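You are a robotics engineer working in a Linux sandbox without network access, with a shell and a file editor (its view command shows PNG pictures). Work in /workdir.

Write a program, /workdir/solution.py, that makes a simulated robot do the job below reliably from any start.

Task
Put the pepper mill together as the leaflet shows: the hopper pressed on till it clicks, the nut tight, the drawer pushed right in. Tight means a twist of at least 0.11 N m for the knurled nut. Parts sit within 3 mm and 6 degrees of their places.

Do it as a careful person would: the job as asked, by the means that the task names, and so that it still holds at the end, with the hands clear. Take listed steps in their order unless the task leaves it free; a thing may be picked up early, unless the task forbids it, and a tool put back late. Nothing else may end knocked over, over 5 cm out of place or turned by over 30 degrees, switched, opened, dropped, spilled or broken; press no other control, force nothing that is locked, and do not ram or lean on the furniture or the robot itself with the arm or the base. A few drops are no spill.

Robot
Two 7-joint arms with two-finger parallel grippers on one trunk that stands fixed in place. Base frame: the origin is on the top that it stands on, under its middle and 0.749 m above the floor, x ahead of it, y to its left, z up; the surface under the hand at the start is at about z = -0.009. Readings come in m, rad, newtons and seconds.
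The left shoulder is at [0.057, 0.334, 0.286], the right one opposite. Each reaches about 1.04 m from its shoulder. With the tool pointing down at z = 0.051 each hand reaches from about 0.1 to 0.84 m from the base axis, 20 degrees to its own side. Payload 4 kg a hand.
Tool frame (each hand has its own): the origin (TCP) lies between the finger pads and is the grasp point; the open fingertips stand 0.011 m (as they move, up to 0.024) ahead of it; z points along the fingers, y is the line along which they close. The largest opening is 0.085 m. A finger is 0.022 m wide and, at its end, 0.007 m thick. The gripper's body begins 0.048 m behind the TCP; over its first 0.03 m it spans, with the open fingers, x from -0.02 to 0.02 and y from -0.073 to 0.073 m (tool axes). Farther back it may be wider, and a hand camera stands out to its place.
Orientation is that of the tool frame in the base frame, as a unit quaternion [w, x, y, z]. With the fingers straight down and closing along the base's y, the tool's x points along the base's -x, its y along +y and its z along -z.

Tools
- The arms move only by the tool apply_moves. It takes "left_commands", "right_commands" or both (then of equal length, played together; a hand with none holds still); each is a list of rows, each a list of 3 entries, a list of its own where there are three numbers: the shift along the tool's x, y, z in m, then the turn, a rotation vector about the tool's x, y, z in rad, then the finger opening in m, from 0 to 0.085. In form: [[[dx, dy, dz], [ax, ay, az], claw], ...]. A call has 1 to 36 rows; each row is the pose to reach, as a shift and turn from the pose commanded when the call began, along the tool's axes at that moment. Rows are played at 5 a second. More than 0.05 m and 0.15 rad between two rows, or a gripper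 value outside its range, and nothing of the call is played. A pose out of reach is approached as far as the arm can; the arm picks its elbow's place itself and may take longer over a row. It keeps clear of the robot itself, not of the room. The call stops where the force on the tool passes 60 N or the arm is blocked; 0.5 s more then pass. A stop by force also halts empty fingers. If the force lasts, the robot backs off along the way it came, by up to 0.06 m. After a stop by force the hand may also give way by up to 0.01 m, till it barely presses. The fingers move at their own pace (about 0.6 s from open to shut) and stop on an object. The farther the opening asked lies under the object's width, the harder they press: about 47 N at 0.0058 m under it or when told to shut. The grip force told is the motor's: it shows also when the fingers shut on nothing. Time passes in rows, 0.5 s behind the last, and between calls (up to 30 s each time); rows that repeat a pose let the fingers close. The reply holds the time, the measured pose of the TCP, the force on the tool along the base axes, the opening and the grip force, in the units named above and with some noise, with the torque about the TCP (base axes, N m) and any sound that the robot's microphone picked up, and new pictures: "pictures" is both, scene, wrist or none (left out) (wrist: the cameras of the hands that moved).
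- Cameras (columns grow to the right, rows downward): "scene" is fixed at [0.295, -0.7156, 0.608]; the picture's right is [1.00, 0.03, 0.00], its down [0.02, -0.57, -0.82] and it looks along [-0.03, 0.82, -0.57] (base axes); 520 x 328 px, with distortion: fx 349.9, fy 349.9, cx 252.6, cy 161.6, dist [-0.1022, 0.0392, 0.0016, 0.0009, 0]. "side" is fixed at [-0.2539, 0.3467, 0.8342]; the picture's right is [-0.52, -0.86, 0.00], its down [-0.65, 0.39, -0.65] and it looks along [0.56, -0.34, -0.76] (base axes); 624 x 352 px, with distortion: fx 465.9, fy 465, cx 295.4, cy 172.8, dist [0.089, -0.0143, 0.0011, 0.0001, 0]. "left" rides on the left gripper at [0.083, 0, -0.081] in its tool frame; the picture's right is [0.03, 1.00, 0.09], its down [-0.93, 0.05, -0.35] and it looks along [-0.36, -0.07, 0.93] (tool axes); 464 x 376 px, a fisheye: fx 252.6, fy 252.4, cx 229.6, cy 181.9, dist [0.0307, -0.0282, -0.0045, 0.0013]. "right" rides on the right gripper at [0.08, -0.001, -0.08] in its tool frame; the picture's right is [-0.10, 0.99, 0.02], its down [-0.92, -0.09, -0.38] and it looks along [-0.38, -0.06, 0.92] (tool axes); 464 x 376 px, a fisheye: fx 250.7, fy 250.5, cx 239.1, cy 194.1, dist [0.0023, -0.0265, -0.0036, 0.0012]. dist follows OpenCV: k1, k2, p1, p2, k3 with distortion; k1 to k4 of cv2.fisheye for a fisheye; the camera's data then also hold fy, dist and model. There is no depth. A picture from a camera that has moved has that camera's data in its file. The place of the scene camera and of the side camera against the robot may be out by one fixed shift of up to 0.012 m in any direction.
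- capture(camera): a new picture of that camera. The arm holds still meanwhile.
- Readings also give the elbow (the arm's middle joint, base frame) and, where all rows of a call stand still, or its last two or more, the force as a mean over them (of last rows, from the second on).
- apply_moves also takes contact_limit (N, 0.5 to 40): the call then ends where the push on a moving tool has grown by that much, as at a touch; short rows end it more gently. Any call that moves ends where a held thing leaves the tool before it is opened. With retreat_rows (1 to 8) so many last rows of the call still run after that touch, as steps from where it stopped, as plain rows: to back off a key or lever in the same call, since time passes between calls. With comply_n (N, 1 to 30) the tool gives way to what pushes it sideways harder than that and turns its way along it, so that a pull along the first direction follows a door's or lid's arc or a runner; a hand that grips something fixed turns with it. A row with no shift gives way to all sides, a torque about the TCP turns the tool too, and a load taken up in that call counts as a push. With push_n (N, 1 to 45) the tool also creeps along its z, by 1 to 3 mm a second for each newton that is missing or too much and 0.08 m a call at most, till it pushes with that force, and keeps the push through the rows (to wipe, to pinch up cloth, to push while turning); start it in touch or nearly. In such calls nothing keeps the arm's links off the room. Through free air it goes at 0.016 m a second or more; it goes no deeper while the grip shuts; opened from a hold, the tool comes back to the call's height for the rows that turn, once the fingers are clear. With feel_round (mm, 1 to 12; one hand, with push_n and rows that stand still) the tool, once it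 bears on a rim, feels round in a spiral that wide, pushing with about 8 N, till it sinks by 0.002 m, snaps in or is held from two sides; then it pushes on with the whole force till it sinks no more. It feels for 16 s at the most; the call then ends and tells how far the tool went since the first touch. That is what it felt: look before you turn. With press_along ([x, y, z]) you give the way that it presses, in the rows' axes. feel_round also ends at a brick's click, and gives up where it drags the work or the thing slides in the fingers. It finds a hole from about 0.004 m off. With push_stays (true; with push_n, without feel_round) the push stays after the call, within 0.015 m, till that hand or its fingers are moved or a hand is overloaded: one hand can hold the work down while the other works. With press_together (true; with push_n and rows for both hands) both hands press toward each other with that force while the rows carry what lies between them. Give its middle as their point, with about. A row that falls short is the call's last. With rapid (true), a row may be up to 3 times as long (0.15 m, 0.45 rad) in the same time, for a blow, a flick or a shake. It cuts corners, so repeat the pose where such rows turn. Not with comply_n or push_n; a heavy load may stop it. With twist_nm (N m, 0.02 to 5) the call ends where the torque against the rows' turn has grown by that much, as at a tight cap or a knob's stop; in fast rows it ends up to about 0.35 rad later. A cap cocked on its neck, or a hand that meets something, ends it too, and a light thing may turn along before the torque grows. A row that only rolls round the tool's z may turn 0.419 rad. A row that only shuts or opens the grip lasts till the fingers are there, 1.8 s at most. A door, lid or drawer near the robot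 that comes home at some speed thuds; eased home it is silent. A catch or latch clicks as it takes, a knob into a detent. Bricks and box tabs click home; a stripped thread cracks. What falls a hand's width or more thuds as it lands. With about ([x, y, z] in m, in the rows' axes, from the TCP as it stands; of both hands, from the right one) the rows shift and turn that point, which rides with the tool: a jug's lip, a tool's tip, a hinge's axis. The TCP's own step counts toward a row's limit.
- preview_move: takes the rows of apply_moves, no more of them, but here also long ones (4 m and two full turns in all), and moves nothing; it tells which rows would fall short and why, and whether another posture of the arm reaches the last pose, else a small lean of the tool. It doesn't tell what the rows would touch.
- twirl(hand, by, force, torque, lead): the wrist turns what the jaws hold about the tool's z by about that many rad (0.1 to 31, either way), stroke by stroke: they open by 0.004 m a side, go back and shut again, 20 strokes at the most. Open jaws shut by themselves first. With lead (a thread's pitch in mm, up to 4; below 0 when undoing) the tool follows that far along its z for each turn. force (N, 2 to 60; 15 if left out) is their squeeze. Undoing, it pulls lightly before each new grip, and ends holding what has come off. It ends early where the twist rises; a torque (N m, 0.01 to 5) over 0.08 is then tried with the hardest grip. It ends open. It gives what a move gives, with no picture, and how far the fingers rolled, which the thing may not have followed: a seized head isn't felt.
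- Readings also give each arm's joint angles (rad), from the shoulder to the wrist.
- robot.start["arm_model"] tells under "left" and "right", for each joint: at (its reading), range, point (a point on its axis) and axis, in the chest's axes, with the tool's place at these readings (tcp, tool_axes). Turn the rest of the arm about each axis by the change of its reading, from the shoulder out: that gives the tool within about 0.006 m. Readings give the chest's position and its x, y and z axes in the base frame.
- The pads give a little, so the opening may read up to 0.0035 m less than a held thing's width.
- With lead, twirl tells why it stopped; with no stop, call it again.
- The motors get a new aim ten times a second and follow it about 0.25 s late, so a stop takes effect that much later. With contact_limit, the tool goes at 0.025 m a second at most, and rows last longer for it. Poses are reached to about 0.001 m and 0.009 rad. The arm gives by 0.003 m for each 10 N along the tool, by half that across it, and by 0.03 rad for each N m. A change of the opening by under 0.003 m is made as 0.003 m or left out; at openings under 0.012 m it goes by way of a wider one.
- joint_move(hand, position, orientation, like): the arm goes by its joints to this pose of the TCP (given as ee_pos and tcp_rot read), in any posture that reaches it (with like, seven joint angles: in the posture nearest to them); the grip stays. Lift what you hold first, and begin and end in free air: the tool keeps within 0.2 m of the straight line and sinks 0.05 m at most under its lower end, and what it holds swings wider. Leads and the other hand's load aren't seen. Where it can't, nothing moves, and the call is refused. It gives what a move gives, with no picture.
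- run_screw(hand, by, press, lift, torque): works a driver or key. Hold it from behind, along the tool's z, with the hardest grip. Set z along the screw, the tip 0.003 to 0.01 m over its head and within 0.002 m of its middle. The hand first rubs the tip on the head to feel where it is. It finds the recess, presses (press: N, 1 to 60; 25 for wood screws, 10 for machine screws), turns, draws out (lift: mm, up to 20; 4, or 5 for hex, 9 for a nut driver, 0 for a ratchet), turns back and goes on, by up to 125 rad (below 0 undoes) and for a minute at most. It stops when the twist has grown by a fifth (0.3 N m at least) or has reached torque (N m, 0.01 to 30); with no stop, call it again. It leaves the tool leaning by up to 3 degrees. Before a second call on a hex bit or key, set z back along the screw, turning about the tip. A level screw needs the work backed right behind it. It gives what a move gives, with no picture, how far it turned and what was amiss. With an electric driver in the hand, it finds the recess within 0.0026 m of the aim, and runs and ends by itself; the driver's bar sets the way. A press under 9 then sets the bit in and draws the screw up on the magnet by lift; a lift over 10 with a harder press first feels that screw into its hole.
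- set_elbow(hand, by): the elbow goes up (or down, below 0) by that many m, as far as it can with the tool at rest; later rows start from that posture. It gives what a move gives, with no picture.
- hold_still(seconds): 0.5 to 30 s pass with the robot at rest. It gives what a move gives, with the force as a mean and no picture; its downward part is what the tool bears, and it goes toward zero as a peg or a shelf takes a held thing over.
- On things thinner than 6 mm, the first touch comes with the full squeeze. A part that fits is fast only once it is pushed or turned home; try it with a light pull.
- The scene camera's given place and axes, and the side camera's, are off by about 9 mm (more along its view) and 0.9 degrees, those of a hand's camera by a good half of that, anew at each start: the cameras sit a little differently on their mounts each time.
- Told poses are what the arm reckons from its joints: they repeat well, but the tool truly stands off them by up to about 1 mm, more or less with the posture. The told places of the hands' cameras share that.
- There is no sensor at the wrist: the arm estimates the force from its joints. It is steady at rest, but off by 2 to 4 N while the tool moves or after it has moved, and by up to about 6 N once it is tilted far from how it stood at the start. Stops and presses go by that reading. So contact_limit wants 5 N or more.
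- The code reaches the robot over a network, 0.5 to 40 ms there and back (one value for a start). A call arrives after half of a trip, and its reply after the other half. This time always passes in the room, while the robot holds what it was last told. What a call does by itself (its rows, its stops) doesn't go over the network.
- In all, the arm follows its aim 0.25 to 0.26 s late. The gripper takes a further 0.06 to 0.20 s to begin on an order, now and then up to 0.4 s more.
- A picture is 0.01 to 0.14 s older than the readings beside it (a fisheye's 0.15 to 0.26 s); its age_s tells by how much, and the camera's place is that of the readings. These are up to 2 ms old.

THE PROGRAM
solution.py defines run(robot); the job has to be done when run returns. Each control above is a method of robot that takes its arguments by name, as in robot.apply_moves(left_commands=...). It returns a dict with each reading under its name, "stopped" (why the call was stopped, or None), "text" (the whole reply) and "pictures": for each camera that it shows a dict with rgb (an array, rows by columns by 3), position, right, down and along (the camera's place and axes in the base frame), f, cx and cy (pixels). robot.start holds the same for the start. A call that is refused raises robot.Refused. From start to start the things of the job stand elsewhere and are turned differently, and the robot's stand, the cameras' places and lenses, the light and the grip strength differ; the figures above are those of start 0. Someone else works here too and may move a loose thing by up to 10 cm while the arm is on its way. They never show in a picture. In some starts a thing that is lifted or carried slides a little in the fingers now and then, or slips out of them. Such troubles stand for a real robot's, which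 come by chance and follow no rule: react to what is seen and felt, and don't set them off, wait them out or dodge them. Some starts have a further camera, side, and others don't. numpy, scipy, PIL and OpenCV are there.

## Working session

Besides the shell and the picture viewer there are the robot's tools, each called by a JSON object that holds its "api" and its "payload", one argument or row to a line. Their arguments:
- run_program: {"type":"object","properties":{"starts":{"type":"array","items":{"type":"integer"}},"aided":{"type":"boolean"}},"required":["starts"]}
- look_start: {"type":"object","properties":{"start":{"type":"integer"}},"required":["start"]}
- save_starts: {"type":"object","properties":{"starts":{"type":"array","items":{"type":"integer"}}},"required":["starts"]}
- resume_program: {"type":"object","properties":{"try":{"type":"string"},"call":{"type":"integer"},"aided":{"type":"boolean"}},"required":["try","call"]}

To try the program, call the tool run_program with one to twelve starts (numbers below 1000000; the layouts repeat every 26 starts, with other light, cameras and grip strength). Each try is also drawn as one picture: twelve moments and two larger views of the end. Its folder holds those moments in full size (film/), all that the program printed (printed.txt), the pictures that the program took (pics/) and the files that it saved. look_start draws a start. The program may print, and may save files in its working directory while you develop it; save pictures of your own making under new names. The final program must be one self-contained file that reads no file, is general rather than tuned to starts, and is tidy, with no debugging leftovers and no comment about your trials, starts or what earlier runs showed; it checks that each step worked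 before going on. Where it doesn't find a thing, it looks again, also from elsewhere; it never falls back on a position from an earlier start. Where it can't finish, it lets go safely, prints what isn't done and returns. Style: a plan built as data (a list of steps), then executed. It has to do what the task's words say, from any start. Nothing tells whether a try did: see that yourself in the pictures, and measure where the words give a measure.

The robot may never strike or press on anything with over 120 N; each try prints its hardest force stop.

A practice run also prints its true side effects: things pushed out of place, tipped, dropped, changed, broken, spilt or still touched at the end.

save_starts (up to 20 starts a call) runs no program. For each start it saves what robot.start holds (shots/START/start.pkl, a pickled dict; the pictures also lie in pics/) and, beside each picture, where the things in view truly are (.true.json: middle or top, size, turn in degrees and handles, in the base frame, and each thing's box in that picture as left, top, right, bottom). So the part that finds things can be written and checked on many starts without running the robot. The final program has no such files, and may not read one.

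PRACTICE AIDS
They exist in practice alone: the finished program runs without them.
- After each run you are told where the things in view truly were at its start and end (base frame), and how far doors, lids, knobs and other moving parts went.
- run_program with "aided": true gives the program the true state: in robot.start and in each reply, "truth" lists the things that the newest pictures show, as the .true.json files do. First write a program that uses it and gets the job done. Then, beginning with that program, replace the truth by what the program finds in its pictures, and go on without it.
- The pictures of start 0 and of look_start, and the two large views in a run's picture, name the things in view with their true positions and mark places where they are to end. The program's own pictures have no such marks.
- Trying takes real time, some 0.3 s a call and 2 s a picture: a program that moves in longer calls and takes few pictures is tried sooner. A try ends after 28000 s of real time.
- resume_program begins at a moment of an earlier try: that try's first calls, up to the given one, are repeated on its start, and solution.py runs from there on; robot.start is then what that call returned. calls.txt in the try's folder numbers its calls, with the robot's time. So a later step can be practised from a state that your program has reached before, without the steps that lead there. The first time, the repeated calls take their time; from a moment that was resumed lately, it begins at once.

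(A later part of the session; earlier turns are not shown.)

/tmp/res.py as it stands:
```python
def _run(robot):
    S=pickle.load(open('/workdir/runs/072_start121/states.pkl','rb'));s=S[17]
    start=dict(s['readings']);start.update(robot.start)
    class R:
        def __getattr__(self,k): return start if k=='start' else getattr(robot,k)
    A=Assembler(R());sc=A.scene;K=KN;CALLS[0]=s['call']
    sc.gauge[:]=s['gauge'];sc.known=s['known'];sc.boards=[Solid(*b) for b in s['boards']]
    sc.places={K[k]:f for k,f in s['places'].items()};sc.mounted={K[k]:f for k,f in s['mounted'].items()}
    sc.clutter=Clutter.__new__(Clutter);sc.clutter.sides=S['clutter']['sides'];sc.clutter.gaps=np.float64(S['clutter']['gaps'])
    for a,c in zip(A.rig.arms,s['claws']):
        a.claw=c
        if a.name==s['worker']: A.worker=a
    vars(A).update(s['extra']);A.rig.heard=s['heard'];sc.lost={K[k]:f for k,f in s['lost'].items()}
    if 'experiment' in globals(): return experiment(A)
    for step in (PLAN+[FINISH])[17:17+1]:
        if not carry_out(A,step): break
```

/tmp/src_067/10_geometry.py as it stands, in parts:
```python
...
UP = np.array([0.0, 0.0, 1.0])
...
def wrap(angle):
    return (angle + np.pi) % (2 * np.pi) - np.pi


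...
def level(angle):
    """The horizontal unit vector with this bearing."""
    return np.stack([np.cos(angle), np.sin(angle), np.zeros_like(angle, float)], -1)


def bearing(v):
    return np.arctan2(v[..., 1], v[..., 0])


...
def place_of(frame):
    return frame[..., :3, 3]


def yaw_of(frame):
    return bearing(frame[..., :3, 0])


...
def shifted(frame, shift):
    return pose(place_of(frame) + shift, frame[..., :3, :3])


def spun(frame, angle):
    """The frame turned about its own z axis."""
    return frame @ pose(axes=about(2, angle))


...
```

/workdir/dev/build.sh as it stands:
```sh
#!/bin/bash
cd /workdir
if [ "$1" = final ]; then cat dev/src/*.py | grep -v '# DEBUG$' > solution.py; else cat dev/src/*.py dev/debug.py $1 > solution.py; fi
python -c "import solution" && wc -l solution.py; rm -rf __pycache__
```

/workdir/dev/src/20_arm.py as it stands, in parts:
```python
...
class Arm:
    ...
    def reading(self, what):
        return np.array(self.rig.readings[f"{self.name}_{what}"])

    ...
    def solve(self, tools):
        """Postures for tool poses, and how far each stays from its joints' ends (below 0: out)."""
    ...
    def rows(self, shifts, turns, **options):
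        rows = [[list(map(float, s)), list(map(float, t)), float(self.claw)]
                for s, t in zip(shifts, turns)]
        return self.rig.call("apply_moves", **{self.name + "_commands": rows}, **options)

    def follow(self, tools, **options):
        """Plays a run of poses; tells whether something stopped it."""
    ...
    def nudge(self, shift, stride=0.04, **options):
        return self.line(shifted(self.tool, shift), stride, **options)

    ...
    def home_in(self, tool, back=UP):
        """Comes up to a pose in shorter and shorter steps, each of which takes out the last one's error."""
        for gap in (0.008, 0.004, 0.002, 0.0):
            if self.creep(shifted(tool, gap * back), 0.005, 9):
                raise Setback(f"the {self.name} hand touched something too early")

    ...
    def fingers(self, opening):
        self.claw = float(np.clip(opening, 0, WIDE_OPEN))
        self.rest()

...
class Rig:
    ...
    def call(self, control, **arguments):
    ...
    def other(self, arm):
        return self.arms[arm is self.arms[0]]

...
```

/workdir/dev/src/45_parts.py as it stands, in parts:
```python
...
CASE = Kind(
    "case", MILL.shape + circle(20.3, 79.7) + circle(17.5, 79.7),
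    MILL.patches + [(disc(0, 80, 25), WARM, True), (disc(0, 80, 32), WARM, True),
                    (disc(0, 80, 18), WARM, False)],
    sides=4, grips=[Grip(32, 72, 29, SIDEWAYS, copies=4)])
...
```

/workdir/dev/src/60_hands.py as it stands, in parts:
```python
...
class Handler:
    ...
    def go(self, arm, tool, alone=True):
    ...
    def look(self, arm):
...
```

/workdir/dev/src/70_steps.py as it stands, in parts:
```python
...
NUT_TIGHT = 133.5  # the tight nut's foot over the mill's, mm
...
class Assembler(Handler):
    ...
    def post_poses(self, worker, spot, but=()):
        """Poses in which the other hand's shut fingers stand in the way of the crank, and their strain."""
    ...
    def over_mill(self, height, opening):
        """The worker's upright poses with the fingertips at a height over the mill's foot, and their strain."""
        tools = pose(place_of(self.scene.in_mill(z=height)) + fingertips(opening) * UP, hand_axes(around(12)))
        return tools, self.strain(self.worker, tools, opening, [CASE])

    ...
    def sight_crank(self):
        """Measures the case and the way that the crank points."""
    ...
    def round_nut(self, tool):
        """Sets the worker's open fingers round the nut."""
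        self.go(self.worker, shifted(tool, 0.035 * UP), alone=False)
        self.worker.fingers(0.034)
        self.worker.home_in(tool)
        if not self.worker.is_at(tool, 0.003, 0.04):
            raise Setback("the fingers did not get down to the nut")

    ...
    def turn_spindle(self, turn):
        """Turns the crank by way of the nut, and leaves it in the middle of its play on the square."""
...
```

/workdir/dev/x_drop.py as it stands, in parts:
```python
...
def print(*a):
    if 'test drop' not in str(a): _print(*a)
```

```bash
cd /workdir && cat > dev/x_nut3.py <<'E'
def experiment(A):
    sc=A.scene;arm=A.worker;helper=A.rig.other(arm)
    crank=A.sight_crank()
    def rel():
        A.look(arm)
        return round(np.degrees(wrap(np.radians(TRUTH['knurled nut']['yaw']-TRUTH['crank']['yaw'])))),round(TRUTH['crank']['yaw'])
    def now():
        knob=0.0566*sc.size*level(np.radians(TRUTH['crank']['yaw']))
        return np.cross(knob,helper.reading('contact_force')-F0)[2]
    posts, strain = A.post_poses(arm, place_of(sc.places[CASE]))
    ahead = (yaw_of(crank) - bearing(-posts[:, :3, 2])) % (2 * np.pi)
    strain += 0.3*ahead+ 8 * (np.abs(wrap(ahead)) < 0.6)
    post = posts[strain.argmin()];gap=ahead[strain.argmin()]-0.55
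    if gap>1: A.turn_spindle(-(gap-0.3));gap=0.3
    helper.fingers(0);A.go(helper, shifted(post, 0.05 * UP));helper.home_in(post)
    runs = spun(A.over_mill(NUT_TIGHT + 3, 0.0215)[0][:, None], np.linspace(0,gap+1.2,20))
    run=runs[(A.strain(arm, runs, 0.034, [CASE]).max(1)+100*(np.ptp(arm.solve(runs)[0][..., 6], axis=1) > 4)).argmin()]
    A.round_nut(run[0]);arm.fingers(0.012)
    arm.follow(spun(run[0],np.linspace(0,gap,20)))
    A.rig.call('hold_still',seconds=3.0);F0=helper.reading('contact_force');print('free',rel())
    out=[]
    for i in range(36):
        arm.rows(np.zeros((6,3)),np.outer(np.linspace(0.004,0.024,6),UP));t0=now()
        A.rig.call('hold_still',seconds=1.0);t=now();out.append(f"{-t0:.2f}/{-t:.2f}{rel()}")
        if abs(t)>0.45: break
    print(' '.join(out),repr(A.rig.heard[-60:]))
    arm.fingers(0.034);arm.nudge(0.05*UP,0.015)
E
dev/resume.sh runs/072_start121 17 17 dev/x_nut3.py; grep twirl runs/072_start12[0-9]/log.txt | grep -v "  > " | cut -c6-150
```

```text
2545 solution.py
call 891
072_start120/log.txt:[507] twirl None 12.008 [-1.5  1.4 -0.7] [0. 0.] 
072_start120/log.txt:[520] twirl None 12.008 [-1.1 -1.3 -0.6] [0.   0.01] 
072_start120/log.txt:[533] twirl None 12.008 [ 0.7  0.5 -1.8] [0.   0.01] 
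072_start120/log.txt:[546] twirl the twist at the wrist rose to the torque asked for 8.762 [ 0.3 -1.4 -1.7] [-0.  0.] 
072_start120/log.txt:[558] twirl the twist at the wrist rose to the torque asked for 0.209 [ 0.  -0.8  0.1] [0. 0.] 
072_start121/log.txt:[625] twirl None 12.008 [ 0.8 -1.2 -2.9] [-0.01  0.  ] 
072_start121/log.txt:[637] twirl None 12.008 [-0.4 -1.  -1.1] [-0.02 -0.01] 
072_start121/log.txt:[649] twirl None 12.008 [ 0.6 -0.2 -2.1] [-0.    0.01] 
072_start121/log.txt:[663] twirl the twist at the wrist rose to the torque asked for 5.288 [ 1.1 -0.1 -0.6] [0. 0.] 
072_start121/log.txt:[677] twirl the twist at the wrist rose to the torque asked for 0.035 [0.2 0.  0. ] [-0.  0.] 
072_start122/log.txt:[666] twirl None 12.008 [ 0.8  1.  -1. ] [ 0. -0.] 
072_start122/log.txt:[681] twirl None 12.008 [ 1.   1.1 -2.5] [-0. -0.] 
072_start122/log.txt:[696] twirl None 12.008 [ 0.9  0.9 -1.8] [-0.01 -0.01] 
072_start122/log.txt:[711] twirl the twist at the wrist rose to the torque asked for 2.251 [0.2 0.8 0.1] [0.   0.02] 
072_start122/log.txt:[723] twirl the twist at the wrist rose to the torque asked for 0.035 [2.2 0.7 0. ] [-0.    0.01] 
072_start123/log.txt:[588] twirl None 12.008 [ 0.2  1.2 -1.6] [-0.   -0.01] 
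072_start123/log.txt:[603] twirl None 12.008 [ 1.9  1.3 -2.9] [ 0. -0.] 
072_start123/log.txt:[616] twirl None 12.008 [ 0.7  0.3 -1.7] [ 0.01 -0.01] 
072_start123/log.txt:[631] twirl the twist at the wrist rose to the torque asked for 11.345 [ 2.3  1.3 -2.1] [-0.  0.] 
072_start123/log.txt:[643] twirl the twist at the wrist rose to the torque asked for 0.035 [4.4 2.1 0.7] [0. 0.] 
072_start124/log.txt:[615] twirl None 12.008 [-0.3 -1.3 -1.8] [ 0. -0.] 
072_start124/log.txt:[628] twirl None 12.008 [ 0.4  1.1 -1.4] [-0.01 -0.  ] 
072_start124/log.txt:[641] twirl None 12.008 [-1.  -0.4 -1.5] [0.01 0.  ] 
072_start124/log.txt:[654] twirl the twist at the wrist rose to the torque asked for 4.468 [-2.1  3.5 -0.5] [ 0. -0.] 
072_start124/log.txt:[665] twirl the twist at the wrist rose to the torque asked for 0.192 [-1.6  1.1  0.4] [0. 0.] 
072_start125/log.txt:[730] twirl None 12.008 [-2.  -0.7 -0.2] [0.01 0.01] 
072_start125/log.txt:[743] twirl None 12.008 [-0.9 -1.7 -2.1] [0.01 0.01] 
072_start125/log.txt:[756] twirl None 12.008 [ 0.5 -0.2 -1.7] [0. 0.] 
072_start125/log.txt:[769] twirl the twist at the wrist rose to the torque asked for 1.728 [ 1.6 -1.7 -0.1] [-0.    0.01] 
072_start125/log.txt:[780] twirl the twist at the wrist rose to the torque asked for 0.035 [ 2.8 -1.5  1.8] [0.01 0.  ] 
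072_start126/log.txt:[561] twirl None 12.008 [ 1.7  1.4 -0.9] [ 0.   -0.01] 
072_start126/log.txt:[576] twirl None 12.008 [ 1.5  0.7 -1.7] [-0.   -0.01] 
072_start126/log.txt:[591] twirl None 12.008 [ 1.   1.1 -1. ] [-0.   -0.01] 
072_start126/log.txt:[606] twirl the twist at the wrist rose to the torque asked for 10.28 [ 0.8  0.9 -1.6] [0.   0.01] 
072_start126/log.txt:[617] twirl the twist at the wrist rose to the torque asked for 0.192 [ 1.2  0.6 -0.2] [-0.  0.] 
072_start127/log.txt:[639] twirl None 11.711 [ 0.1 -0.1 -1.6] [ 0.01 -0.01] 
072_start127/log.txt:[655] twirl None 12.008 [-1.  -0.8 -0.1] [ 0.01 -0.  ] 
072_start127/log.txt:[671] twirl the twist at the wrist rose to the torque asked for 9.163 [ 0.4 -1.  -0.7] [ 0.   -0.01] 
072_start127/log.txt:[686] twirl the twist at the wrist rose to the torque asked for 0.017 [-1.1 -0.9  0.6] [ 0.   -0.01] 
072_start128/log.txt:[604] twirl None 12.008 [ 0.8  1.3 -0.3] [0.01 0.01] 
072_start128/log.txt:[619] twirl None 11.537 [ 0.9  2.3 -1.6] [ 0.   -0.01] 
072_start128/log.txt:[634] twirl None 12.008 [ 0.8 -0.1 -1.9] [-0. -0.] 
072_start128/log.txt:[649] twirl the twist at the wrist rose to the torque asked for 5.376 [-1.4 -1.6 -0.3] [ 0.01 -0.01] 
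072_start128/log.txt:[664] twirl the twist at the wrist rose to the torque asked for 0.122 [-0.8 -2.5 -0.2] [ 0.   -0.01] 
072_start129/log.txt:[615] twirl None 12.008 [-0.9 -0.5 -1.3] [0.01 0.  ] 
072_start129/log.txt:[628] twirl None 12.008 [ 0.8  0.2 -1.2] [ 0.01 -0.01] 
072_start129/log.txt:[641] twirl None 12.008 [ 0.   2.5 -1.7] [-0.   -0.01] 
072_start129/log.txt:[654] twirl None 12.008 [ 1.5  1.4 -1.9] [0.01 0.  ] 
072_start129/log.txt:[668] twirl the twist at the wrist rose to the torque asked for 0.384 [-1.1 -0.8 -0.5] [0.01 0.  ] 
072_start129/log.txt:[680] twirl the twist at the wrist rose to the torque asked for 0.035 [-2.7 -3.3 -0.6] [-0. -0.] 
```

{"api": "resume_program", "payload": {
  "try": "072_start121",
  "call": 891,
  "aided": true
}}

```text
start 121: the program ran to its end; ended at 1701 s after 158 calls; force stops 0; side effects: the hand isn't clear of mill crank; picture: runs/077_start121/film.png
truly, at the start (base frame, m): pepper mill case middle [0.286, 0.112, 0.04], turned -19.0 degrees; grinder spindle middle [0.197, 0.012, 0.052], turned -83.0 degrees; burr ring middle [0.162, 0.448, 0.008], turned -46.0 degrees; hopper lid middle [0.064, 0.163, 0.003], turned 83.0 degrees; crank middle [0.133, 0.106, 0.015], turned -162.0 degrees; pepper drawer middle [0.288, 0.334, 0.017], turned -136.0 degrees; brass hopper middle [0.322, 0.492, 0.015], turned -86.0 degrees; knurled nut middle [0.137, 0.333, 0.007], turned 63.0 degrees; pepper mill leaflet middle [0.552, 0.103, 0.128], turned -77.0 degrees; spindle block middle [0.197, 0.012, 0.008], turned -87.0 degrees; brass finial middle [0.275, -0.115, 0.008], turned -92.0 degrees; pillar candle middle [0.339, -0.168, 0.03], turned -47.0 degrees; brass finial middle [0.225,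 -0.143, 0.008], turned -63.0 degrees; brass finial middle [0.24, -0.186, 0.008], turned -48.0 degrees; wide pane middle [0.256, -0.279, 0.056], turned -3.0 degrees
truly, at the end (base frame, m): pepper mill case middle [0.328, 0.127, 0.04], turned 26.0 degrees; hopper lid middle [0.328, 0.127, 0.122], turned 17.0 degrees; crank middle [0.314, 0.099, 0.144], turned -116.0 degrees; pepper drawer middle [0.334, 0.112, 0.027], turned 26.0 degrees; brass hopper middle [0.328, 0.127, 0.099], turned -155.0 degrees; knurled nut middle [0.327, 0.126, 0.147], turned -144.0 degrees; spindle block middle [0.197, 0.012, 0.008], turned -87.0 degrees; brass finial middle [0.275, -0.115, 0.008], turned -92.0 degrees; pepper mill leaflet middle [0.552, 0.103, 0.128], turned -77.0 degrees; brass finial middle [0.225, -0.143, 0.008], turned -63.0 degrees; pillar candle middle [0.339, -0.168, 0.03], turned -47.0 degrees; brass finial middle [0.24, -0.186, 0.008], turned -48.0 degrees; brass finial middle [0.196, -0.215, 0.008], turned -103.0 degrees; wide pane middle [0.256, -0.279, 0.056], turned -3.0 degrees; wide pane middle [0.254, -0.319, 0.056], turned -3.0 degrees; pane rack middle [0.253, -0.339, 0.01], turned -93.0 degrees
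free (-28, -97)
-0.00/0.00(-28, -98) -0.00/-0.00(-28, -99) 0.01/0.01(-28, -101) 0.00/0.01(-28, -102) -0.01/0.00(-28, -104) -0.00/0.01(-28, -105) 0.00/0.01(-28, -107) 0.01/0.01(-28, -108) 0.00/0.01(-28, -110) -0.00/-0.00(-28, -111) 0.04/0.04(-29, -112) 0.10/0.09(-29, -113) 0.16/0.13(-29, -114) 0.23/0.22(-29, -115) 0.28/0.26(-30, -115) 0.35/0.34(-30, -116) 0.39/0.38(-30, -117) 0.35/0.35(-30, -117) 0.37/0.34(-30, -117) 0.36/0.35(-31, -117) 0.38/0.36(-31, -117) 0.37/0.35(-30, -118) 0.36/0.36(-30, -118) 0.36/0.36(-30, -118) 0.36/0.35(-30, -118) 0.35/0.32(-31, -118) 0.33/0.33(-30, -118) 0.30/0.30(-31, -118) 0.27/0.27(-30, -118) 0.27/0.27(-31, -118) 0.25/0.24(-30, -118) 0.22/0.21(-30, -118) 0.19/0.19(-30, -118) 0.18/0.16(-30, -118) 0.17/0.15(-30, -118) 0.15/0.13(-31, -117) ''
```

```bash
cd /workdir && dev/resume.sh runs/072_start127 17 17 dev/x_nut3.py
```

```text
2545 solution.py
call 875
```

{"api": "resume_program", "payload": {
  "try": "072_start127",
  "call": 875,
  "aided": true
}}

```text
start 127: the program ran to its end; ended at 1679 s after 148 calls; force stops 0; side effects: the hand isn't clear of mill crank; picture: runs/078_start127/film.png
truly, at the start (base frame, m): pepper mill case middle [0.362, -0.244, 0.03], turned 175.0 degrees; grinder spindle middle [0.155, -0.167, 0.042], turned -87.0 degrees; burr ring middle [0.173, 0.273, 0.0], turned 42.0 degrees; hopper lid middle [0.149, -0.056, -0.004], turned -150.0 degrees; crank middle [0.306, -0.01, 0.007], turned -160.0 degrees; pepper drawer middle [0.226, 0.062, 0.008], turned -164.0 degrees; brass hopper middle [0.193, 0.198, 0.007], turned -76.0 degrees; knurled nut middle [0.089, 0.16, -0.001], turned -72.0 degrees; pepper mill leaflet middle [0.543, -0.111, 0.134], turned -91.0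 degrees; pillar candle middle [0.274, -0.339, 0.025], turned -70.0 degrees; brass finial middle [0.21, -0.328, 0.0], turned -79.0 degrees; spindle block middle [0.155, -0.167, 0.001], turned -122.0 degrees; brass finial middle [0.158, -0.275, 0.0], turned -68.0 degrees; brass finial middle [0.215, -0.382, 0.0], turned -103.0 degrees; wide pane middle [0.203, -0.456, 0.053], turned 8.0 degrees
truly, at the end (base frame, m): pepper mill case middle [0.324, -0.172, 0.03], turned 173.0 degrees; grinder spindle middle [0.324, -0.172, 0.085], turned -116.0 degrees; burr ring middle [0.325, -0.171, 0.069], turned 147.0 degrees; hopper lid middle [0.324, -0.172, 0.107], turned -71.0 degrees; crank middle [0.297, -0.161, 0.127], turned 159.0 degrees; pepper drawer middle [0.325, -0.157, 0.018], turned 173.0 degrees; brass hopper middle [0.324, -0.172, 0.085], turned -28.0 degrees; knurled nut middle [0.323, -0.171, 0.13], turned -35.0 degrees; spindle block middle [0.155, -0.167, 0.001], turned -122.0 degrees; brass finial middle [0.158, -0.275, 0.0], turned -68.0 degrees; pillar candle middle [0.274, -0.339, 0.025], turned -70.0 degrees; pepper mill leaflet middle [0.543, -0.111, 0.134], turned -91.0 degrees; brass finial middle [0.21, -0.328, 0.0], turned -79.0 degrees; brass finial middle [0.215, -0.382, 0.0], turned -103.0 degrees; brass finial middle [0.173, -0.401, 0.0], turned -82.0 degrees; wide pane middle [0.203, -0.456, 0.053], turned 8.0 degrees
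free (166, 170)
0.01/0.00(166, 169) -0.01/-0.00(166, 167) 0.01/-0.01(166, 166) 0.01/-0.00(165, 165) -0.00/0.00(166, 163) 0.02/0.00(166, 162) -0.00/-0.00(166, 160) 0.01/-0.00(166, 159) 0.08/0.07(165, 158) 0.15/0.15(165, 157) 0.24/0.23(165, 156) 0.32/0.32(164, 156) 0.38/0.37(164, 155) 0.39/0.38(164, 155) 0.40/0.39(164, 154) 0.39/0.39(164, 154) 0.39/0.39(163, 154) 0.39/0.40(163, 154) 0.40/0.39(164, 153) 0.40/0.39(163, 154) 0.38/0.37(163, 154) 0.31/0.31(164, 154) 0.32/0.31(163, 155) 0.25/0.25(164, 155) 0.22/0.22(163, 156) 0.19/0.15(164, 157) 0.16/0.13(163, 158) 0.10/0.10(164, 158) 0.09/0.08(164, 158) 0.08/0.08(164, 158) 0.08/0.08(164, 158) 0.07/0.08(165, 158) -0.00/0.01(166, 159) 0.06/0.04(166, 158) 0.10/0.10(165, 158) 0.15/0.15(165, 158) ''
```

```bash
cd /workdir && dev/build.sh final && cmp solution.py dev/final_073.py && cmp solution.py runs/073_start130/solution.py && echo "same file as run 073"
```

```text
2411 solution.py
same file as run 073
```

{"api": "run_program", "payload": {
  "starts": [140,141,142,143,144,145,146,147,148,149]
}}

```text
start 140: the program ran to its end; ended at 1379 s after 760 calls; force stops 0; side effects: none; picture: runs/079_start140/film.png
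truly, at the start (base frame, m): pepper mill case middle [0.306, -0.11, 0.029], turned -93.0 degrees; grinder spindle middle [0.521, -0.011, 0.041], turned -106.0 degrees; burr ring middle [0.421, -0.205, 0.0], turned -16.0 degrees; hopper lid middle [0.444, -0.021, -0.004], turned -139.0 degrees; crank middle [0.504, 0.091, 0.007], turned 116.0 degrees; pepper drawer middle [0.234, 0.049, 0.008], turned 37.0 degrees; brass hopper middle [0.174, -0.32, 0.007], turned -170.0 degrees; knurled nut middle [0.233, -0.202, -0.001], turned -137.0 degrees; spindle block middle [0.521, -0.011, 0.0], turned -11.0 degrees; pepper mill leaflet middle [0.462, 0.262, 0.129], turned 9.0 degrees; pillar candle middle [0.707, 0.025, 0.024], turned -36.0 degrees; brass finial middle [0.681, -0.035, 0.0], turned 40.0 degrees; brass finial middle [0.688, -0.08, 0.0], turned -9.0 degrees
truly, at the end (base frame, m): pepper mill case middle [0.354, -0.126, 0.029], turned -96.0 degrees; grinder spindle middle [0.354, -0.126, 0.083], turned -9.0 degrees; burr ring middle [0.354, -0.126, 0.068], turned 157.0 degrees; hopper lid middle [0.354, -0.126, 0.105], turned 17.0 degrees; crank middle [0.35, -0.155, 0.126], turned -98.0 degrees; pepper drawer middle [0.339, -0.124, 0.017], turned -96.0 degrees; brass hopper middle [0.354, -0.126, 0.084], turned 35.0 degrees; knurled nut middle [0.354, -0.127, 0.128], turned 95.0 degrees
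the case in reach of both hands: the case was not where it had been seen
The pepper mill is put together.

start 141: the program ran to its end; ended at 1417 s after 814 calls; force stops 0; side effects: none; picture: runs/079_start141/film.png
truly, at the start (base frame, m): pepper mill case middle [0.419, -0.033, 0.032], turned 49.0 degrees; grinder spindle middle [0.44, -0.184, 0.044], turned -47.0 degrees; burr ring middle [0.187, -0.209, 0.003], turned -46.0 degrees; hopper lid middle [0.424, -0.275, -0.001], turned -162.0 degrees; crank middle [0.589, -0.117, 0.01], turned 131.0 degrees; pepper drawer middle [0.325, -0.227, 0.011], turned -27.0 degrees; brass hopper middle [0.137, -0.125, 0.01], turned 148.0 degrees; knurled nut middle [0.215, -0.023, 0.002], turned 134.0 degrees; pepper mill leaflet middle [0.455, 0.181, 0.131], turned 13.0 degrees; pillar candle middle [0.701, -0.03, 0.027], turned 12.0 degrees; spindle block middle [0.44, -0.184, 0.004], turned -11.0 degrees; brass finial middle [0.672, -0.135, 0.005], turned -17.0 degrees; wide pane middle [0.806, -0.072, 0.052], turned 67.0 degrees; brass finial middle [0.749, -0.148, 0.005], turned -4.0 degrees; wide pane middle [0.842, -0.088, 0.052], turned 67.0 degrees; brass finial middle [0.727, -0.188, 0.005], turned 45.0 degrees
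truly, at the end (base frame, m): pepper mill case middle [0.418, -0.032, 0.032], turned 45.0 degrees; grinder spindle middle [0.418, -0.032, 0.085], turned -45.0 degrees; burr ring middle [0.418, -0.032, 0.07], turned -44.0 degrees; hopper lid middle [0.418, -0.032, 0.107], turned 146.0 degrees; crank middle [0.439, -0.011, 0.127], turned 45.0 degrees; pepper drawer middle [0.428, -0.042, 0.021], turned 45.0 degrees; brass hopper middle [0.418, -0.032, 0.086], turned 136.0 degrees; knurled nut middle [0.419, -0.031, 0.129], turned 23.0 degrees
the burr ring in the case: the burr ring has been moved
The pepper mill is put together.

start 142: the program ran to its end; ended at 1679 s after 988 calls; force stops 0; side effects: none; picture: runs/079_start142/film.png
truly, at the start (base frame, m): pepper mill case middle [0.701, -0.328, 0.031], turned -122.0 degrees; grinder spindle middle [0.342, -0.313, 0.043], turned 132.0 degrees; burr ring middle [0.727, -0.485, 0.0], turned 4.0 degrees; hopper lid middle [0.525, -0.188, -0.004], turned 174.0 degrees; crank middle [0.425, -0.237, 0.007], turned -40.0 degrees; pepper drawer middle [0.488, -0.546, 0.009], turned 38.0 degrees; brass hopper middle [0.788, -0.532, 0.007], turned -18.0 degrees; knurled nut middle [0.574, -0.365, -0.001], turned 41.0 degrees; pepper mill leaflet middle [0.278, -0.61, 0.122], turned 118.0 degrees; wide pane middle [0.22, -0.079, 0.057], turned -137.0 degrees; brass finial middle [0.326, -0.12, 0.001], turned 133.0 degrees; wide pane middle [0.189, -0.047, 0.057], turned -137.0 degrees; spindle block middle [0.342, -0.313, 0.001], turned 168.0 degrees; narrow pane middle [0.158, -0.014, 0.057], turned -137.0 degrees; brass finial middle [0.258, -0.117, 0.001], turned 138.0 degrees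; brass finial middle [0.318, -0.189, 0.001], turned 138.0 degrees
truly, at the end (base frame, m): pepper mill case middle [0.711, -0.347, 0.031], turned -132.0 degrees; grinder spindle middle [0.711, -0.347, 0.087], turned 137.0 degrees; burr ring middle [0.711, -0.346, 0.071], turned 154.0 degrees; hopper lid middle [0.711, -0.347, 0.11], turned -51.0 degrees; crank middle [0.69, -0.369, 0.13], turned -133.0 degrees; pepper drawer middle [0.7, -0.336, 0.018], turned -132.0 degrees; brass hopper middle [0.711, -0.347, 0.087], turned -138.0 degrees; knurled nut middle [0.71, -0.347, 0.133], turned -144.0 degrees
the crank on the spindle's square: the part slipped out of the right hand
the crank on the spindle's square: the part slipped out of the right hand
The pepper mill is put together.

start 143: the program ran to its end; ended at 1344 s after 786 calls; force stops 0; side effects: none; picture: runs/079_start143/film.png
truly, at the start (base frame, m): pepper mill case middle [0.365, -0.257, 0.032], turned 115.0 degrees; grinder spindle middle [0.172, -0.232, 0.044], turned 16.0 degrees; burr ring middle [0.309, 0.098, 0.002], turned 144.0 degrees; hopper lid middle [0.343, -0.106, -0.002], turned -111.0 degrees; crank middle [0.268, -0.099, 0.009], turned 114.0 degrees; pepper drawer middle [0.219, 0.017, 0.01], turned 145.0 degrees; brass hopper middle [0.066, 0.193, 0.009], turned 43.0 degrees; knurled nut middle [0.194, 0.349, 0.001], turned 54.0 degrees; pillar candle middle [0.351, -0.401, 0.024], turned -104.0 degrees; brass finial middle [0.293, -0.41, 0.003], turned -55.0 degrees; wide pane middle [0.282, -0.517, 0.057], turned 5.0 degrees; brass finial middle [0.312, -0.456, 0.003], turned -87.0 degrees; pepper mill leaflet middle [0.566, -0.086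, 0.129], turned -93.0 degrees; spindle block middle [0.172, -0.232, 0.002], turned -56.0 degrees; brass finial middle [0.191, -0.402, 0.003], turned -64.0 degrees; wide pane middle [0.286, -0.56, 0.057], turned 5.0 degrees
truly, at the end (base frame, m): pepper mill case middle [0.384, 0.011, 0.032], turned 176.0 degrees; grinder spindle middle [0.384, 0.011, 0.088], turned 176.0 degrees; burr ring middle [0.385, 0.011, 0.072], turned -123.0 degrees; hopper lid middle [0.384, 0.012, 0.11], turned -42.0 degrees; crank middle [0.354, 0.013, 0.131], turned 176.0 degrees; pepper drawer middle [0.386, 0.027, 0.02], turned 176.0 degrees; brass hopper middle [0.384, 0.011, 0.088], turned 121.0 degrees; knurled nut middle [0.383, 0.012, 0.134], turned -51.0 degrees
The pepper mill is put together.

start 144: the program ran to its end; ended at 1691 s after 957 calls; force stops 0; side effects: none; picture: runs/079_start144/film.png
truly, at the start (base frame, m): pepper mill case middle [0.258, 0.197, 0.038], turned -94.0 degrees; grinder spindle middle [0.068, 0.096, 0.049], turned 77.0 degrees; burr ring middle [0.321, 0.392, 0.009], turned -154.0 degrees; hopper lid middle [0.047, 0.2, 0.004], turned -35.0 degrees; crank middle [0.276, -0.014, 0.015], turned -126.0 degrees; pepper drawer middle [0.175, 0.33, 0.017], turned -61.0 degrees; brass hopper middle [0.264, 0.511, 0.015], turned 85.0 degrees; knurled nut middle [-0.014, 0.405, 0.008], turned 1.0 degrees; pillar candle middle [0.317, -0.127, 0.034], turned -43.0 degrees; brass finial middle [0.231, -0.07, 0.01], turned -111.0 degrees; pepper mill leaflet middle [0.489, 0.291, 0.124], turned -80.0 degrees; brass finial middle [0.22, -0.113, 0.01], turned -90.0 degrees; brass finial middle [0.168, -0.042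, 0.01], turned -122.0 degrees; wide pane middle [0.228, -0.193, 0.062], turned 6.0 degrees; wide pane middle [0.232, -0.235, 0.062], turned 6.0 degrees; brass finial middle [0.173, -0.142, 0.01], turned -84.0 degrees
truly, at the end (base frame, m): pepper mill case middle [0.27, 0.202, 0.038], turned -10.0 degrees; grinder spindle middle [0.271, 0.202, 0.091], turned -11.0 degrees; burr ring middle [0.271, 0.202, 0.076], turned -91.0 degrees; hopper lid middle [0.27, 0.203, 0.113], turned -136.0 degrees; crank middle [0.299, 0.197, 0.133], turned -11.0 degrees; pepper drawer middle [0.267, 0.188, 0.026], turned -10.0 degrees; brass hopper middle [0.27, 0.202, 0.092], turned 161.0 degrees; knurled nut middle [0.271, 0.202, 0.135], turned -105.0 degrees
The pepper mill is put together.

start 145: the program ran to its end; ended at 1342 s after 755 calls; force stops 0; side effects: none; picture: runs/079_start145/film.png
truly, at the start (base frame, m): pepper mill case middle [0.312, 0.088, 0.036], turned 0.0 degrees; grinder spindle middle [0.114, -0.045, 0.048], turned -64.0 degrees; burr ring middle [0.325, 0.349, 0.006], turned 162.0 degrees; hopper lid middle [0.249, -0.045, 0.002], turned -153.0 degrees; crank middle [0.198, 0.091, 0.013], turned -95.0 degrees; pepper drawer middle [0.179, 0.235, 0.014], turned 85.0 degrees; brass hopper middle [0.227, 0.456, 0.013], turned 80.0 degrees; knurled nut middle [0.375, 0.161, 0.005], turned 137.0 degrees; pepper mill leaflet middle [0.553, 0.084, 0.122], turned -102.0 degrees; pillar candle middle [0.353, -0.212, 0.027], turned -145.0 degrees; spindle block middle [0.114, -0.045, 0.007], turned -87.0 degrees; brass finial middle [0.245, -0.227, 0.008], turned -80.0 degrees; brass finial middle [0.183, -0.188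, 0.008], turned -102.0 degrees; brass finial middle [0.23, -0.28, 0.008], turned -90.0 degrees
truly, at the end (base frame, m): pepper mill case middle [0.308, 0.097, 0.036], turned -7.0 degrees; grinder spindle middle [0.309, 0.097, 0.091], turned -9.0 degrees; burr ring middle [0.309, 0.097, 0.075], turned 78.0 degrees; hopper lid middle [0.309, 0.097, 0.113], turned 105.0 degrees; crank middle [0.338, 0.092, 0.133], turned -8.0 degrees; pepper drawer middle [0.306, 0.082, 0.024], turned -7.0 degrees; brass hopper middle [0.308, 0.097, 0.091], turned -30.0 degrees; knurled nut middle [0.309, 0.096, 0.136], turned -99.0 degrees
the lid on the hopper: the lid has been moved
The pepper mill is put together.

start 146: the program ran to its end; ended at 1374 s after 786 calls; force stops 0; side effects: none; picture: runs/079_start146/film.png
truly, at the start (base frame, m): pepper mill case middle [0.392, 0.025, 0.033], turned -96.0 degrees; grinder spindle middle [0.492, -0.192, 0.046], turned -87.0 degrees; burr ring middle [0.341, -0.103, 0.002], turned -53.0 degrees; hopper lid middle [0.627, 0.044, -0.002], turned -30.0 degrees; crank middle [0.501, -0.041, 0.009], turned -146.0 degrees; pepper drawer middle [0.262, -0.103, 0.011], turned 33.0 degrees; brass hopper middle [0.097, -0.124, 0.009], turned -164.0 degrees; knurled nut middle [0.305, -0.235, 0.001], turned -54.0 degrees; pepper mill leaflet middle [0.453, 0.237, 0.135], turned -4.0 degrees; spindle block middle [0.492, -0.192, 0.002], turned 9.0 degrees; pillar candle middle [0.735, 0.075, 0.024], turned 38.0 degrees; brass finial middle [0.669, -0.12, 0.002], turned 3.0 degrees; brass finial middle [0.699, -0.089, 0.002], turned 14.0 degrees; brass finial middle [0.746, -0.027, 0.002], turned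 17.0 degrees; wide pane middle [0.814, -0.011, 0.056], turned 125.0 degrees; brass finial middle [0.754, -0.095, 0.002], turned 22.0 degrees
truly, at the end (base frame, m): pepper mill case middle [0.406, 0.012, 0.033], turned -101.0 degrees; grinder spindle middle [0.406, 0.012, 0.091], turned 171.0 degrees; burr ring middle [0.406, 0.013, 0.074], turned 116.0 degrees; hopper lid middle [0.406, 0.012, 0.114], turned 167.0 degrees; crank middle [0.401, -0.018, 0.136], turned -100.0 degrees; pepper drawer middle [0.391, 0.016, 0.021], turned -101.0 degrees; brass hopper middle [0.406, 0.012, 0.091], turned -29.0 degrees; knurled nut middle [0.406, 0.011, 0.138], turned 135.0 degrees
The pepper mill is put together.

start 147: the program ran to its end; ended at 1764 s after 1017 calls; force stops 0; side effects: none; picture: runs/079_start147/film.png
truly, at the start (base frame, m): pepper mill case middle [0.286, 0.112, 0.04], turned -19.0 degrees; grinder spindle middle [0.197, 0.012, 0.052], turned -83.0 degrees; burr ring middle [0.162, 0.448, 0.008], turned -46.0 degrees; hopper lid middle [0.064, 0.163, 0.003], turned 83.0 degrees; crank middle [0.133, 0.106, 0.015], turned -162.0 degrees; pepper drawer middle [0.288, 0.334, 0.017], turned -136.0 degrees; brass hopper middle [0.322, 0.492, 0.015], turned -86.0 degrees; knurled nut middle [0.137, 0.333, 0.007], turned 63.0 degrees; pepper mill leaflet middle [0.552, 0.103, 0.128], turned -77.0 degrees; spindle block middle [0.197, 0.012, 0.008], turned -87.0 degrees; brass finial middle [0.275, -0.115, 0.008], turned -92.0 degrees; pillar candle middle [0.339, -0.168, 0.03], turned -47.0 degrees; brass finial middle [0.225, -0.143, 0.008], turned -63.0 degrees; brass finial middle [0.24, -0.186, 0.008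], turned -48.0 degrees; wide pane middle [0.256, -0.279, 0.056], turned -3.0 degrees; brass finial middle [0.196, -0.215, 0.008], turned -103.0 degrees
truly, at the end (base frame, m): pepper mill case middle [0.324, 0.105, 0.04], turned -22.0 degrees; grinder spindle middle [0.324, 0.106, 0.099], turned -111.0 degrees; burr ring middle [0.324, 0.106, 0.082], turned -129.0 degrees; hopper lid middle [0.324, 0.106, 0.122], turned -31.0 degrees; crank middle [0.354, 0.095, 0.144], turned -21.0 degrees; pepper drawer middle [0.317, 0.09, 0.027], turned -22.0 degrees; brass hopper middle [0.324, 0.105, 0.099], turned -97.0 degrees; knurled nut middle [0.325, 0.105, 0.147], turned 20.0 degrees
the hopper on the case: the hopper has been moved
the hopper on the case: the hopper has been moved
The pepper mill is put together.

start 148: the program ran to its end; ended at 1584 s after 954 calls; force stops 0; side effects: none; picture: runs/079_start148/film.png
truly, at the start (base frame, m): pepper mill case middle [0.078, -0.17, 0.036], turned -64.0 degrees; grinder spindle middle [0.231, -0.259, 0.048], turned 87.0 degrees; burr ring middle [0.272, 0.033, 0.007], turned -53.0 degrees; hopper lid middle [0.268, -0.385, 0.002], turned -12.0 degrees; crank middle [0.336, -0.237, 0.013], turned 101.0 degrees; pepper drawer middle [0.263, -0.146, 0.015], turned -131.0 degrees; brass hopper middle [0.077, 0.135, 0.013], turned 76.0 degrees; knurled nut middle [0.096, 0.028, 0.006], turned -155.0 degrees; pillar candle middle [0.355, -0.488, 0.031], turned -77.0 degrees; wide pane middle [0.247, -0.589, 0.06], turned -8.0 degrees; wide pane middle [0.241, -0.631, 0.06], turned -8.0 degrees; pepper mill leaflet middle [0.5, -0.115, 0.128], turned -95.0 degrees; brass finial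 middle [0.258, -0.527, 0.007], turned -87.0 degrees; narrow pane middle [0.235, -0.673, 0.06], turned -8.0 degrees; brass finial middle [0.255, -0.461, 0.007], turned -94.0 degrees; brass finial middle [0.21, -0.521, 0.007], turned -84.0 degrees
truly, at the end (base frame, m): pepper mill case middle [0.336, 0.124, 0.036], turned -47.0 degrees; grinder spindle middle [0.336, 0.124, 0.091], turned -48.0 degrees; burr ring middle [0.336, 0.125, 0.075], turned -171.0 degrees; hopper lid middle [0.336, 0.124, 0.113], turned -140.0 degrees; crank middle [0.355, 0.103, 0.134], turned -48.0 degrees; pepper drawer middle [0.324, 0.114, 0.024], turned -47.0 degrees; brass hopper middle [0.336, 0.124, 0.092], turned -10.0 degrees; knurled nut middle [0.336, 0.124, 0.136], turned 57.0 degrees
The pepper mill is put together.

start 149: the program ran to its end; ended at 1575 s after 864 calls; force stops 0; side effects: none; picture: runs/079_start149/film.png
truly, at the start (base frame, m): pepper mill case middle [0.32, -0.22, 0.032], turned 89.0 degrees; grinder spindle middle [0.078, -0.132, 0.044], turned 70.0 degrees; burr ring middle [0.23, 0.007, 0.002], turned -21.0 degrees; hopper lid middle [0.178, -0.149, -0.002], turned -127.0 degrees; crank middle [0.219, -0.076, 0.009], turned -27.0 degrees; pepper drawer middle [0.14, 0.036, 0.01], turned 179.0 degrees; brass hopper middle [0.248, 0.166, 0.009], turned -57.0 degrees; knurled nut middle [0.265, 0.295, 0.001], turned -13.0 degrees; pillar candle middle [0.318, -0.385, 0.025], turned -64.0 degrees; narrow pane middle [0.279, -0.536, 0.05], turned 29.0 degrees; wide pane middle [0.26, -0.502, 0.05], turned 29.0 degrees; narrow pane middle [0.298, -0.57, 0.05], turned 29.0 degrees; wide pane middle [0.24,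 -0.469, 0.05], turned 29.0 degrees; pepper mill leaflet middle [0.546, -0.086, 0.12], turned -76.0 degrees; brass finial middle [0.255, -0.375, 0.002], turned -121.0 degrees; pane rack middle [0.269, -0.519, 0.005], turned -61.0 degrees
truly, at the end (base frame, m): pepper mill case middle [0.295, -0.191, 0.032], turned 172.0 degrees; grinder spindle middle [0.294, -0.191, 0.087], turned 81.0 degrees; burr ring middle [0.294, -0.192, 0.071], turned 78.0 degrees; hopper lid middle [0.295, -0.191, 0.109], turned -5.0 degrees; crank middle [0.265, -0.188, 0.13], turned 171.0 degrees; pepper drawer middle [0.297, -0.176, 0.02], turned 172.0 degrees; brass hopper middle [0.295, -0.191, 0.088], turned -166.0 degrees; knurled nut middle [0.294, -0.192, 0.133], turned 135.0 degrees
the case in reach of both hands: the case was not where it had been seen
the nut tight: the left hand was stopped: stopped in row 7 (left hand): the arm was blocked (arm near the other arm); the commanded pose is now the measured one
The pepper mill is put together.
```

View /workdir/runs/079_start149/film.png

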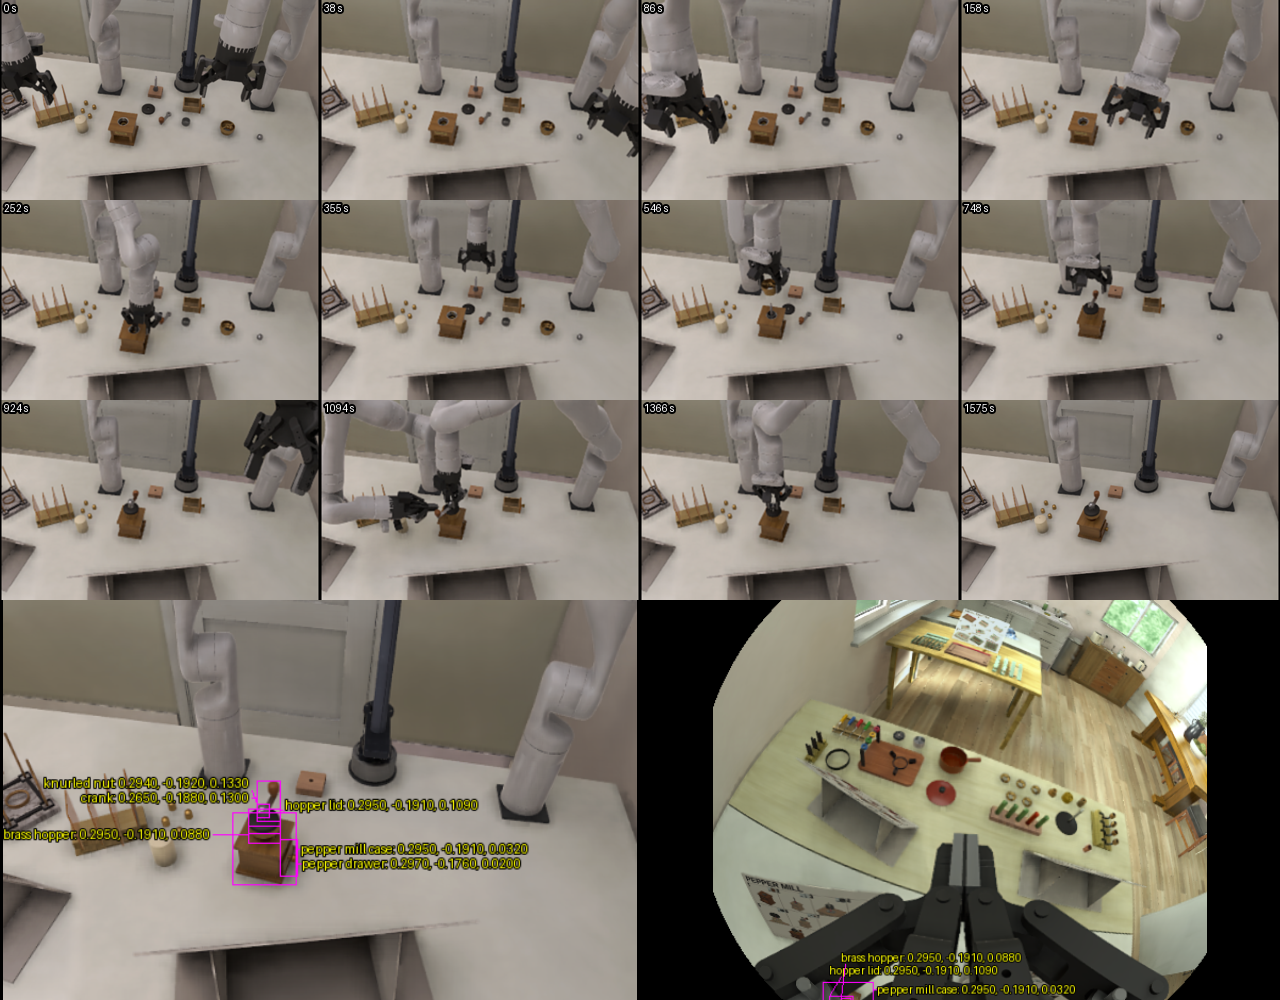

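```bash
cd /workdir && cmp solution.py runs/079_start149/solution.py && echo "solution.py is the tested file"; grep -c slipped runs/073_*/printed.txt runs/079_*/printed.txt | grep -v ":0"; cat runs/073_*/printed.txt runs/079_*/printed.txt | sed 's/^[^:]*: //' | cut -c1-60 | sort | uniq -c
```

```text
solution.py is the tested file
runs/073_start130/printed.txt:1
runs/073_start131/printed.txt:4
runs/073_start132/printed.txt:1
runs/073_start133/printed.txt:7
runs/079_start142/printed.txt:2
     20 The pepper mill is put together.
      1 the burr ring has been moved
      1 the case has moved
      5 the case was not where it had been seen
      1 the hopper did not click
      2 the hopper has been moved
      1 the left hand was stopped: stopped in row 7 (left hand): the
      1 the lid has been moved
      8 the part slipped out of the left hand
      7 the part slipped out of the right hand
```

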